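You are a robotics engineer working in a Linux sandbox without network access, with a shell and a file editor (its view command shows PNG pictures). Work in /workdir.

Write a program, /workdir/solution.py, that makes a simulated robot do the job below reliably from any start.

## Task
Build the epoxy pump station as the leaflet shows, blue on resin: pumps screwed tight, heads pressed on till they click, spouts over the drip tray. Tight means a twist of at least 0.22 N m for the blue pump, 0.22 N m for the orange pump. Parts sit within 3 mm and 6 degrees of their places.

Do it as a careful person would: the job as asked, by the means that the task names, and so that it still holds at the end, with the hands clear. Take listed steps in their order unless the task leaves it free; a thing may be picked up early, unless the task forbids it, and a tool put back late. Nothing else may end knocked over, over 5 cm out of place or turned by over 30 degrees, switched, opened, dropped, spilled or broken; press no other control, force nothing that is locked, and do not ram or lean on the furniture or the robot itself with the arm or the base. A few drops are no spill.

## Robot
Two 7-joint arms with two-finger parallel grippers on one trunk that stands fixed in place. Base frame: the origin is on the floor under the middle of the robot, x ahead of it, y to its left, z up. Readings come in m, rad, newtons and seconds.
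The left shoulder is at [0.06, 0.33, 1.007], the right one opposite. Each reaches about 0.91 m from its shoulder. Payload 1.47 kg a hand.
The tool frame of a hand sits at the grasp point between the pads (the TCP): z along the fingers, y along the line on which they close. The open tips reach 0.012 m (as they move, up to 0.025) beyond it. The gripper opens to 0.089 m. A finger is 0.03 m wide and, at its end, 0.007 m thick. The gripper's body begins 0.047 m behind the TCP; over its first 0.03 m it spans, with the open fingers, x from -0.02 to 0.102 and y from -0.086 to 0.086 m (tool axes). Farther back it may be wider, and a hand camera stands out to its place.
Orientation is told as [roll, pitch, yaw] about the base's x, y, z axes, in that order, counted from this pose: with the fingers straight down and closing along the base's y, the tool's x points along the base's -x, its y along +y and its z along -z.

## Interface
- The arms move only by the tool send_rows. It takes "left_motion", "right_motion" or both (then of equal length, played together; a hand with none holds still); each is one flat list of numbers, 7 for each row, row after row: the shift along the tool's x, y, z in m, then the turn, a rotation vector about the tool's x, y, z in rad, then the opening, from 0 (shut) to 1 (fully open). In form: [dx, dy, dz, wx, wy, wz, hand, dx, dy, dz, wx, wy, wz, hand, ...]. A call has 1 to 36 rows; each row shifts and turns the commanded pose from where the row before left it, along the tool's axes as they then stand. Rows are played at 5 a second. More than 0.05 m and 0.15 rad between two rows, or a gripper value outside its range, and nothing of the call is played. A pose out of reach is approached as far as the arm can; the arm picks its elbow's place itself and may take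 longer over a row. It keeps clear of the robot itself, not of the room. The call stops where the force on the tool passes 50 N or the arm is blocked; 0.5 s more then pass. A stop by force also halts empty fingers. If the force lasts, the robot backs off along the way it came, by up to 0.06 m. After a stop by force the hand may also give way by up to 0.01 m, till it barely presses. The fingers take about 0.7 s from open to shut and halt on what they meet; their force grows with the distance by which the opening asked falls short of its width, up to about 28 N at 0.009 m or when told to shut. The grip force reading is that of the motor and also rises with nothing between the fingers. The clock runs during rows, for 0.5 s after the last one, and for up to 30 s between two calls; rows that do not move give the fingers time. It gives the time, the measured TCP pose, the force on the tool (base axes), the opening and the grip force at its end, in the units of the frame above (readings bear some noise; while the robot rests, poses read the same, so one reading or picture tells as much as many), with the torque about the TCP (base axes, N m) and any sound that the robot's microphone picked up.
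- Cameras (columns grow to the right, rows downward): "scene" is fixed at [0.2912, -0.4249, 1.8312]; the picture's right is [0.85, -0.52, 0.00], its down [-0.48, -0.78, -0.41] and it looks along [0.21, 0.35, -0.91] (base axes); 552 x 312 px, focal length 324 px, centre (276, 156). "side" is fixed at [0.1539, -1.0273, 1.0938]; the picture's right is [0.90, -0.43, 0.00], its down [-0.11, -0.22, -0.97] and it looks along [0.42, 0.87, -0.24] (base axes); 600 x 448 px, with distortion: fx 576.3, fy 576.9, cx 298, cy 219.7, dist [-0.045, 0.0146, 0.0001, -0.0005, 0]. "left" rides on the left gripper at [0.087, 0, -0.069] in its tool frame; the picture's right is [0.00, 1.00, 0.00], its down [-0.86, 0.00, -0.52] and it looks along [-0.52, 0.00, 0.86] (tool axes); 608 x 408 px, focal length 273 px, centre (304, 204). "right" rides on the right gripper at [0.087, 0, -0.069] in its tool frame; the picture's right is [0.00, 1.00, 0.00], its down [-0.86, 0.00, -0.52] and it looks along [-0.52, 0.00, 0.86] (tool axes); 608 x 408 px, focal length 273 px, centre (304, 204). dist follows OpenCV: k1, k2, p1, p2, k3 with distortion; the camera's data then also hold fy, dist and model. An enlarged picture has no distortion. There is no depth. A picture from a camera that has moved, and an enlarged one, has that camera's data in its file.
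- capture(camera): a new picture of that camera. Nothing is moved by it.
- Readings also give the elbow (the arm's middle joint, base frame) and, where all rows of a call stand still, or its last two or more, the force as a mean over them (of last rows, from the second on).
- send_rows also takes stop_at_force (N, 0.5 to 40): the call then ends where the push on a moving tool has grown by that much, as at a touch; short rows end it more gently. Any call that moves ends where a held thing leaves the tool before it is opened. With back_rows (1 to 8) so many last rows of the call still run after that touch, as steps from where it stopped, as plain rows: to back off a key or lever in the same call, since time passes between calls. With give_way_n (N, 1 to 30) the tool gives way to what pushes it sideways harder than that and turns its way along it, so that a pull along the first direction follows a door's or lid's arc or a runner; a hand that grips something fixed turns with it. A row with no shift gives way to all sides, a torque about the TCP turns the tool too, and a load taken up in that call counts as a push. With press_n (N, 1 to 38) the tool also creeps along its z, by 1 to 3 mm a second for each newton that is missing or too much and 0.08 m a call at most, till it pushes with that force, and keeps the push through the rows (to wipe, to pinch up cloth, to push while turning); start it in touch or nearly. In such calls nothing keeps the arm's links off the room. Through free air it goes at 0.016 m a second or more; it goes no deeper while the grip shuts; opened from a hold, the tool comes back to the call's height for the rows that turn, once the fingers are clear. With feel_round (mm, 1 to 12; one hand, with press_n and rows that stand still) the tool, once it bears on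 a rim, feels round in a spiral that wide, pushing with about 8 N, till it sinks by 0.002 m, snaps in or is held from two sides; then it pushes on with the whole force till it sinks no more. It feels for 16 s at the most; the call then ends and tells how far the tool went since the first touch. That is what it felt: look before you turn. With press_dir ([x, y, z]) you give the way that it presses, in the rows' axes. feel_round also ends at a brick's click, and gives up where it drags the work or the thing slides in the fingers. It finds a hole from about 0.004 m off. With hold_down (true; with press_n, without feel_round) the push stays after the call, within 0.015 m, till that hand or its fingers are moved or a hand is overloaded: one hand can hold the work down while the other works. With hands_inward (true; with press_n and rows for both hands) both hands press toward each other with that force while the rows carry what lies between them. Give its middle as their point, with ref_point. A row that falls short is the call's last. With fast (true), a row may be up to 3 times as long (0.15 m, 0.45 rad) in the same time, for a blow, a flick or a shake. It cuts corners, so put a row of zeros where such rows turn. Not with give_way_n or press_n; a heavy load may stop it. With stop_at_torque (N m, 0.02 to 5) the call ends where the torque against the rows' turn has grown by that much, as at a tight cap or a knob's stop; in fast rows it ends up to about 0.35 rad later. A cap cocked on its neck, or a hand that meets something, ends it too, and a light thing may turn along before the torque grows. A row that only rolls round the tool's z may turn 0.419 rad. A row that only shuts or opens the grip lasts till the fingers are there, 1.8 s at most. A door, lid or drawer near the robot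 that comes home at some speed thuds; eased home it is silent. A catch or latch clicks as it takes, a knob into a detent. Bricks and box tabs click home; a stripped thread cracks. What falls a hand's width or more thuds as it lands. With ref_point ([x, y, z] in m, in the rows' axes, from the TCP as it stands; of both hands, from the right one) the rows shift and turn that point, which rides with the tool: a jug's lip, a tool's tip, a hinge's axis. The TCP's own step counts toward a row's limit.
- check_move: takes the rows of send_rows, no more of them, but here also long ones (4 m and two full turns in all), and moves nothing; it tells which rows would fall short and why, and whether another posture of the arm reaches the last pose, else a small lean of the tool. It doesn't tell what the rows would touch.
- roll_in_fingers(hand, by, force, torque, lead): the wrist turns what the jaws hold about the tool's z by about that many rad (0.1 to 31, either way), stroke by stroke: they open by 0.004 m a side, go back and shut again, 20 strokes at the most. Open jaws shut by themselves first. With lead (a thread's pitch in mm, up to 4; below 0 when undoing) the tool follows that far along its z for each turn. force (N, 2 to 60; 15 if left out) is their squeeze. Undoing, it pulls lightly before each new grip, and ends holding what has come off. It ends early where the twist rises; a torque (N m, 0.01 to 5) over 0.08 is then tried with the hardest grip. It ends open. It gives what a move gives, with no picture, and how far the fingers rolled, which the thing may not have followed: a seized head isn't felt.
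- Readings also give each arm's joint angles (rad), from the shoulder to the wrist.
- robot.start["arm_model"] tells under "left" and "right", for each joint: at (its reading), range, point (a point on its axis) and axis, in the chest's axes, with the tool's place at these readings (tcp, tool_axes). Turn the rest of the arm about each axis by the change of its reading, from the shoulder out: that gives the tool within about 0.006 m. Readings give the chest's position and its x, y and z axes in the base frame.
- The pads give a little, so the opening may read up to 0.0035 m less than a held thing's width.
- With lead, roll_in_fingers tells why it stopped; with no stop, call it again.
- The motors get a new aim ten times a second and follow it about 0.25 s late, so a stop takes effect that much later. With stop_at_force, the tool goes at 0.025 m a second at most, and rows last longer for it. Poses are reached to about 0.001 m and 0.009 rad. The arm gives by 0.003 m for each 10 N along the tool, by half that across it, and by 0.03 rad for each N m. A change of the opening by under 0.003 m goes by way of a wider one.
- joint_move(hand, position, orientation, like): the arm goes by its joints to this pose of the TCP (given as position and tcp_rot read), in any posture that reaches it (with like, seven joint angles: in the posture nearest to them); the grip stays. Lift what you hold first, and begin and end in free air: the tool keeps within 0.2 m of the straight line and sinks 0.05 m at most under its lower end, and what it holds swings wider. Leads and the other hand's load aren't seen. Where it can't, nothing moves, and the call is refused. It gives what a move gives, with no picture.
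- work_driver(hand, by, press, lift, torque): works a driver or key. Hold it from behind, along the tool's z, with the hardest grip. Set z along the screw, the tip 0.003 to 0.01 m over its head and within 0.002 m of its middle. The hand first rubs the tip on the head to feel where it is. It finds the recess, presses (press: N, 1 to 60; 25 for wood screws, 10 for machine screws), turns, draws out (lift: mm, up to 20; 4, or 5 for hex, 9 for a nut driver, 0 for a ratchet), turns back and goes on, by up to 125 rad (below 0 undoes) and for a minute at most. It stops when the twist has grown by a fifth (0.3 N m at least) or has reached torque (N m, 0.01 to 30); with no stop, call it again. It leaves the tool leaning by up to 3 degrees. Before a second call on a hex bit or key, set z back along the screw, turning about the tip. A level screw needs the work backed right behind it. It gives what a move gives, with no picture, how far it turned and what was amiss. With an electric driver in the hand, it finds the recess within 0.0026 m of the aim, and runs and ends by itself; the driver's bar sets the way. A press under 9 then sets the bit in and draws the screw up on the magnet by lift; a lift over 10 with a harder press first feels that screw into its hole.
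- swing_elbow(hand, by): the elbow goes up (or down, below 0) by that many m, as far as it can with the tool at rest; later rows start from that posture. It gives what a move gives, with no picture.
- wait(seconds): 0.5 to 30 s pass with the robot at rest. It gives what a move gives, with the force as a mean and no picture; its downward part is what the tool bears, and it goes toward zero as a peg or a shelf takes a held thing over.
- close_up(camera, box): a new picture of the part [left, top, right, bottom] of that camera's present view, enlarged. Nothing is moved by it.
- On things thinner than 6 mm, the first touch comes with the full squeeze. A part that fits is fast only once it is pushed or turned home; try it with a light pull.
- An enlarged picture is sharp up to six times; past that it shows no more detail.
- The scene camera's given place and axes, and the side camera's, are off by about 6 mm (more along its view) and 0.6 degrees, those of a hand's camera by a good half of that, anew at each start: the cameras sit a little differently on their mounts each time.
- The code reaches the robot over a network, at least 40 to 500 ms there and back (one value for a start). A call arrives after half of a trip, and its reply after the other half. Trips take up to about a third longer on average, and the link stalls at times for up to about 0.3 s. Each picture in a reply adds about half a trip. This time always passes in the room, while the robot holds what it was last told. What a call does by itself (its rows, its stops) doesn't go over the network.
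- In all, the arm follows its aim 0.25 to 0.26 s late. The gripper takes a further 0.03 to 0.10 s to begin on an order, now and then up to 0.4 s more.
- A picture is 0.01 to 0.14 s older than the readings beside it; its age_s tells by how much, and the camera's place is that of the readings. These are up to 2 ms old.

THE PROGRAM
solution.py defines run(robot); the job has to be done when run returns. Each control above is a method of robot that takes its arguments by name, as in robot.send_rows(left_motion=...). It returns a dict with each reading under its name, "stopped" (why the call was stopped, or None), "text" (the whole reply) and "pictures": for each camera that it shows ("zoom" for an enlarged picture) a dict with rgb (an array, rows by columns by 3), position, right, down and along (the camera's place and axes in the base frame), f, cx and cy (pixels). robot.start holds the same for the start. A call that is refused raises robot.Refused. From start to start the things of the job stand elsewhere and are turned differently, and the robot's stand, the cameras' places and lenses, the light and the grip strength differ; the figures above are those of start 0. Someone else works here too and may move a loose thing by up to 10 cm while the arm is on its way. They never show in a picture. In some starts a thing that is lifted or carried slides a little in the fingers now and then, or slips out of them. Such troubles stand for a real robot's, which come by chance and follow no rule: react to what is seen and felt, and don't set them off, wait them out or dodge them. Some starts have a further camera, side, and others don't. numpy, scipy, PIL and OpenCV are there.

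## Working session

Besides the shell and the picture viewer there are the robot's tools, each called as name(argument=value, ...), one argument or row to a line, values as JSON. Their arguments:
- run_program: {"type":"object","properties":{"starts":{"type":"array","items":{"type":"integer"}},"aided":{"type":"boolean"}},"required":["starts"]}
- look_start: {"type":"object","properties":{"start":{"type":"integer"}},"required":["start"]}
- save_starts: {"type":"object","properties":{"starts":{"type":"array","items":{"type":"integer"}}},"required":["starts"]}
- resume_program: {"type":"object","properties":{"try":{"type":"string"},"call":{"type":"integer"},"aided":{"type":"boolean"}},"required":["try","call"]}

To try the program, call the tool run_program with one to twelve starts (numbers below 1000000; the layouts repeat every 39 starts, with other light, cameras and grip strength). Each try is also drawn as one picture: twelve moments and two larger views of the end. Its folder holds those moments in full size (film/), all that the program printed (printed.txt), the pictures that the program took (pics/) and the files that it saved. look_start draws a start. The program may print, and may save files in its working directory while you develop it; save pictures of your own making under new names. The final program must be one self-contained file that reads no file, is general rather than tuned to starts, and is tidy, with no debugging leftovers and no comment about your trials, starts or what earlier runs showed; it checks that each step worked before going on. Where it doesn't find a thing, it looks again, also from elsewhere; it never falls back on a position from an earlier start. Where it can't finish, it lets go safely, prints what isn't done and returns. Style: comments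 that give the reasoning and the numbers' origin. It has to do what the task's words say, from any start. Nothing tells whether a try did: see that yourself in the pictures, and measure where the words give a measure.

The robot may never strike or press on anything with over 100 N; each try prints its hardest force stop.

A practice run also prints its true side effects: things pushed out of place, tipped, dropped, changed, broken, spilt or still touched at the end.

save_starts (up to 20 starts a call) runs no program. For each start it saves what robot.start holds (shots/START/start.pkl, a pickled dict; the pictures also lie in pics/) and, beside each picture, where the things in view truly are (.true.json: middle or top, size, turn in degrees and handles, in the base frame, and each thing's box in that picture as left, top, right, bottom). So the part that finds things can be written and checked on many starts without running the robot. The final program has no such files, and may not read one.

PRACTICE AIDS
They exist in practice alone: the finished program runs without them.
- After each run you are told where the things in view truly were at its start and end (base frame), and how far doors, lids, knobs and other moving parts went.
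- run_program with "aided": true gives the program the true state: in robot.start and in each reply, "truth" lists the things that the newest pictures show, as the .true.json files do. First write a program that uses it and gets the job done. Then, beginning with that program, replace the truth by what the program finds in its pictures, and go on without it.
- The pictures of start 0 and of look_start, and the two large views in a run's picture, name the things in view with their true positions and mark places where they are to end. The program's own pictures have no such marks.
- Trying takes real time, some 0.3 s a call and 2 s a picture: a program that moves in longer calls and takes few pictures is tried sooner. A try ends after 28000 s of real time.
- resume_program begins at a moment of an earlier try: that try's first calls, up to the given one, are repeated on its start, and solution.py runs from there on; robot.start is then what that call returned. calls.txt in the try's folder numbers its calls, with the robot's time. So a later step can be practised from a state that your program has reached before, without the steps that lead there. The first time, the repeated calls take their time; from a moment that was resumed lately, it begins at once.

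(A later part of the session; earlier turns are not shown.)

View /workdir/runs/032_start2001/film.png

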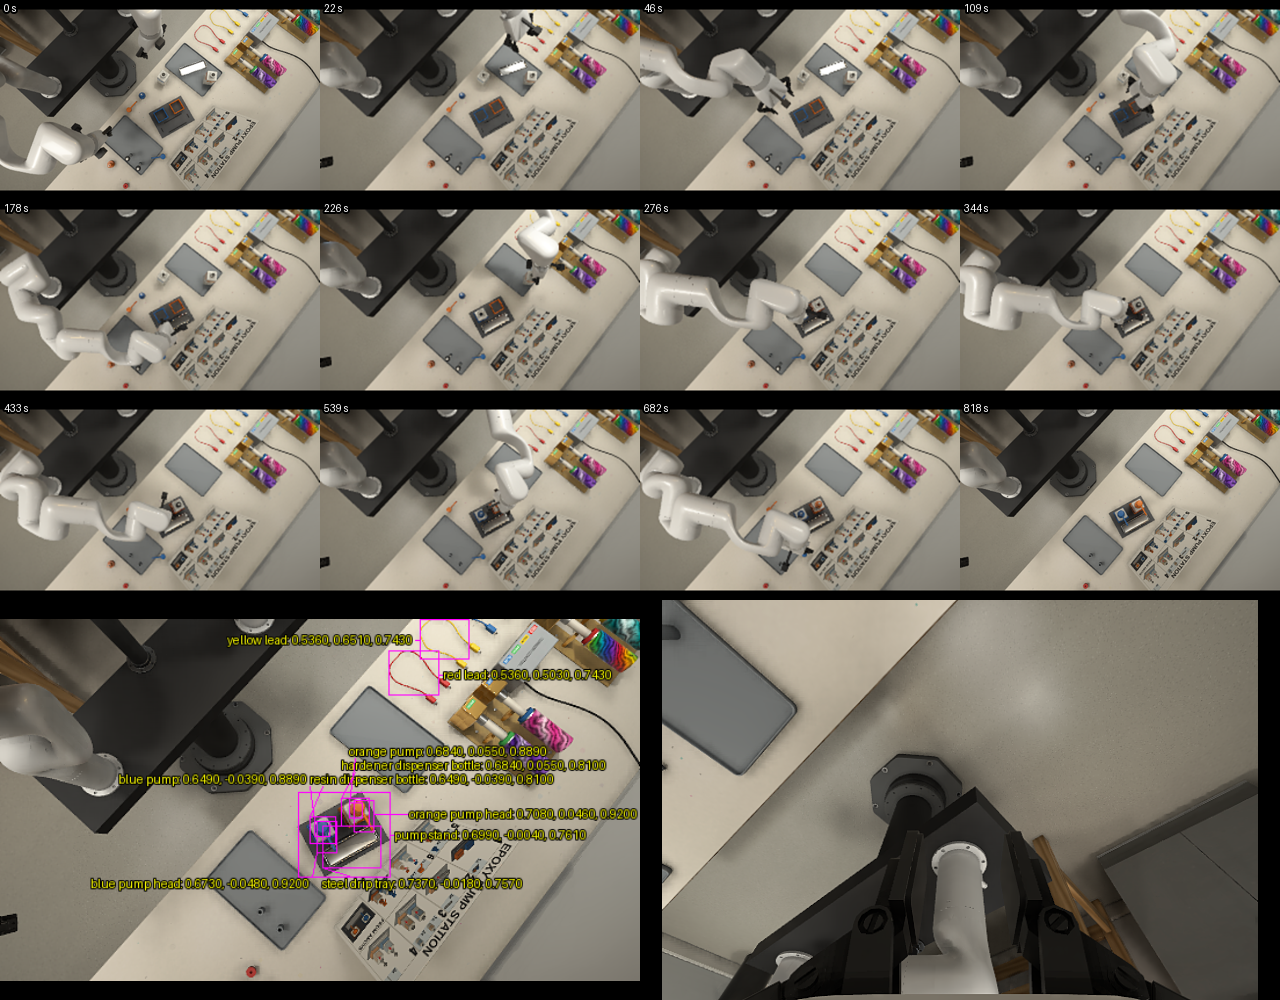

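View /workdir/runs/032_start2017/film.png

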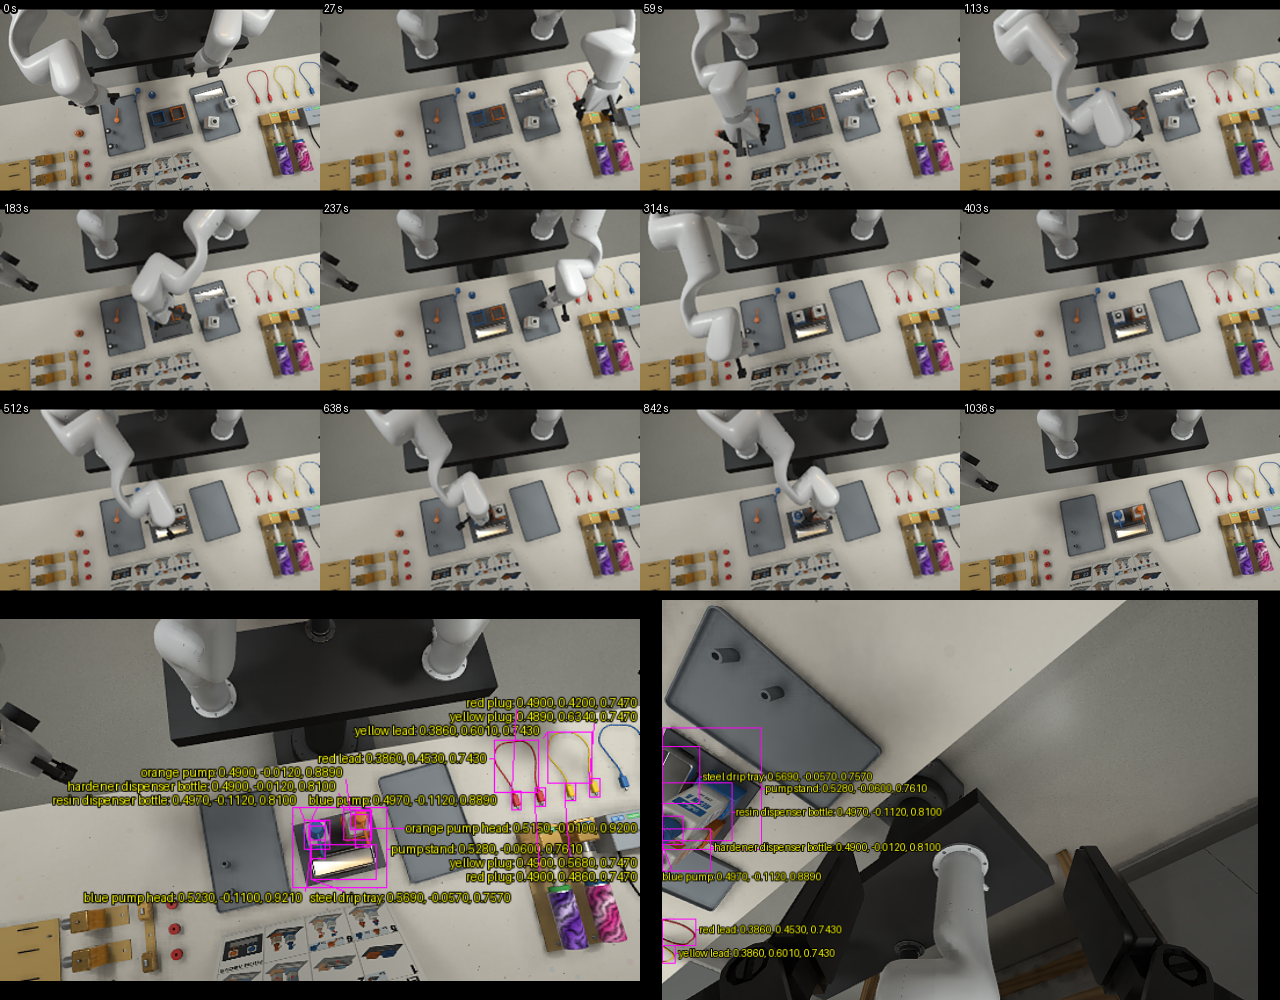

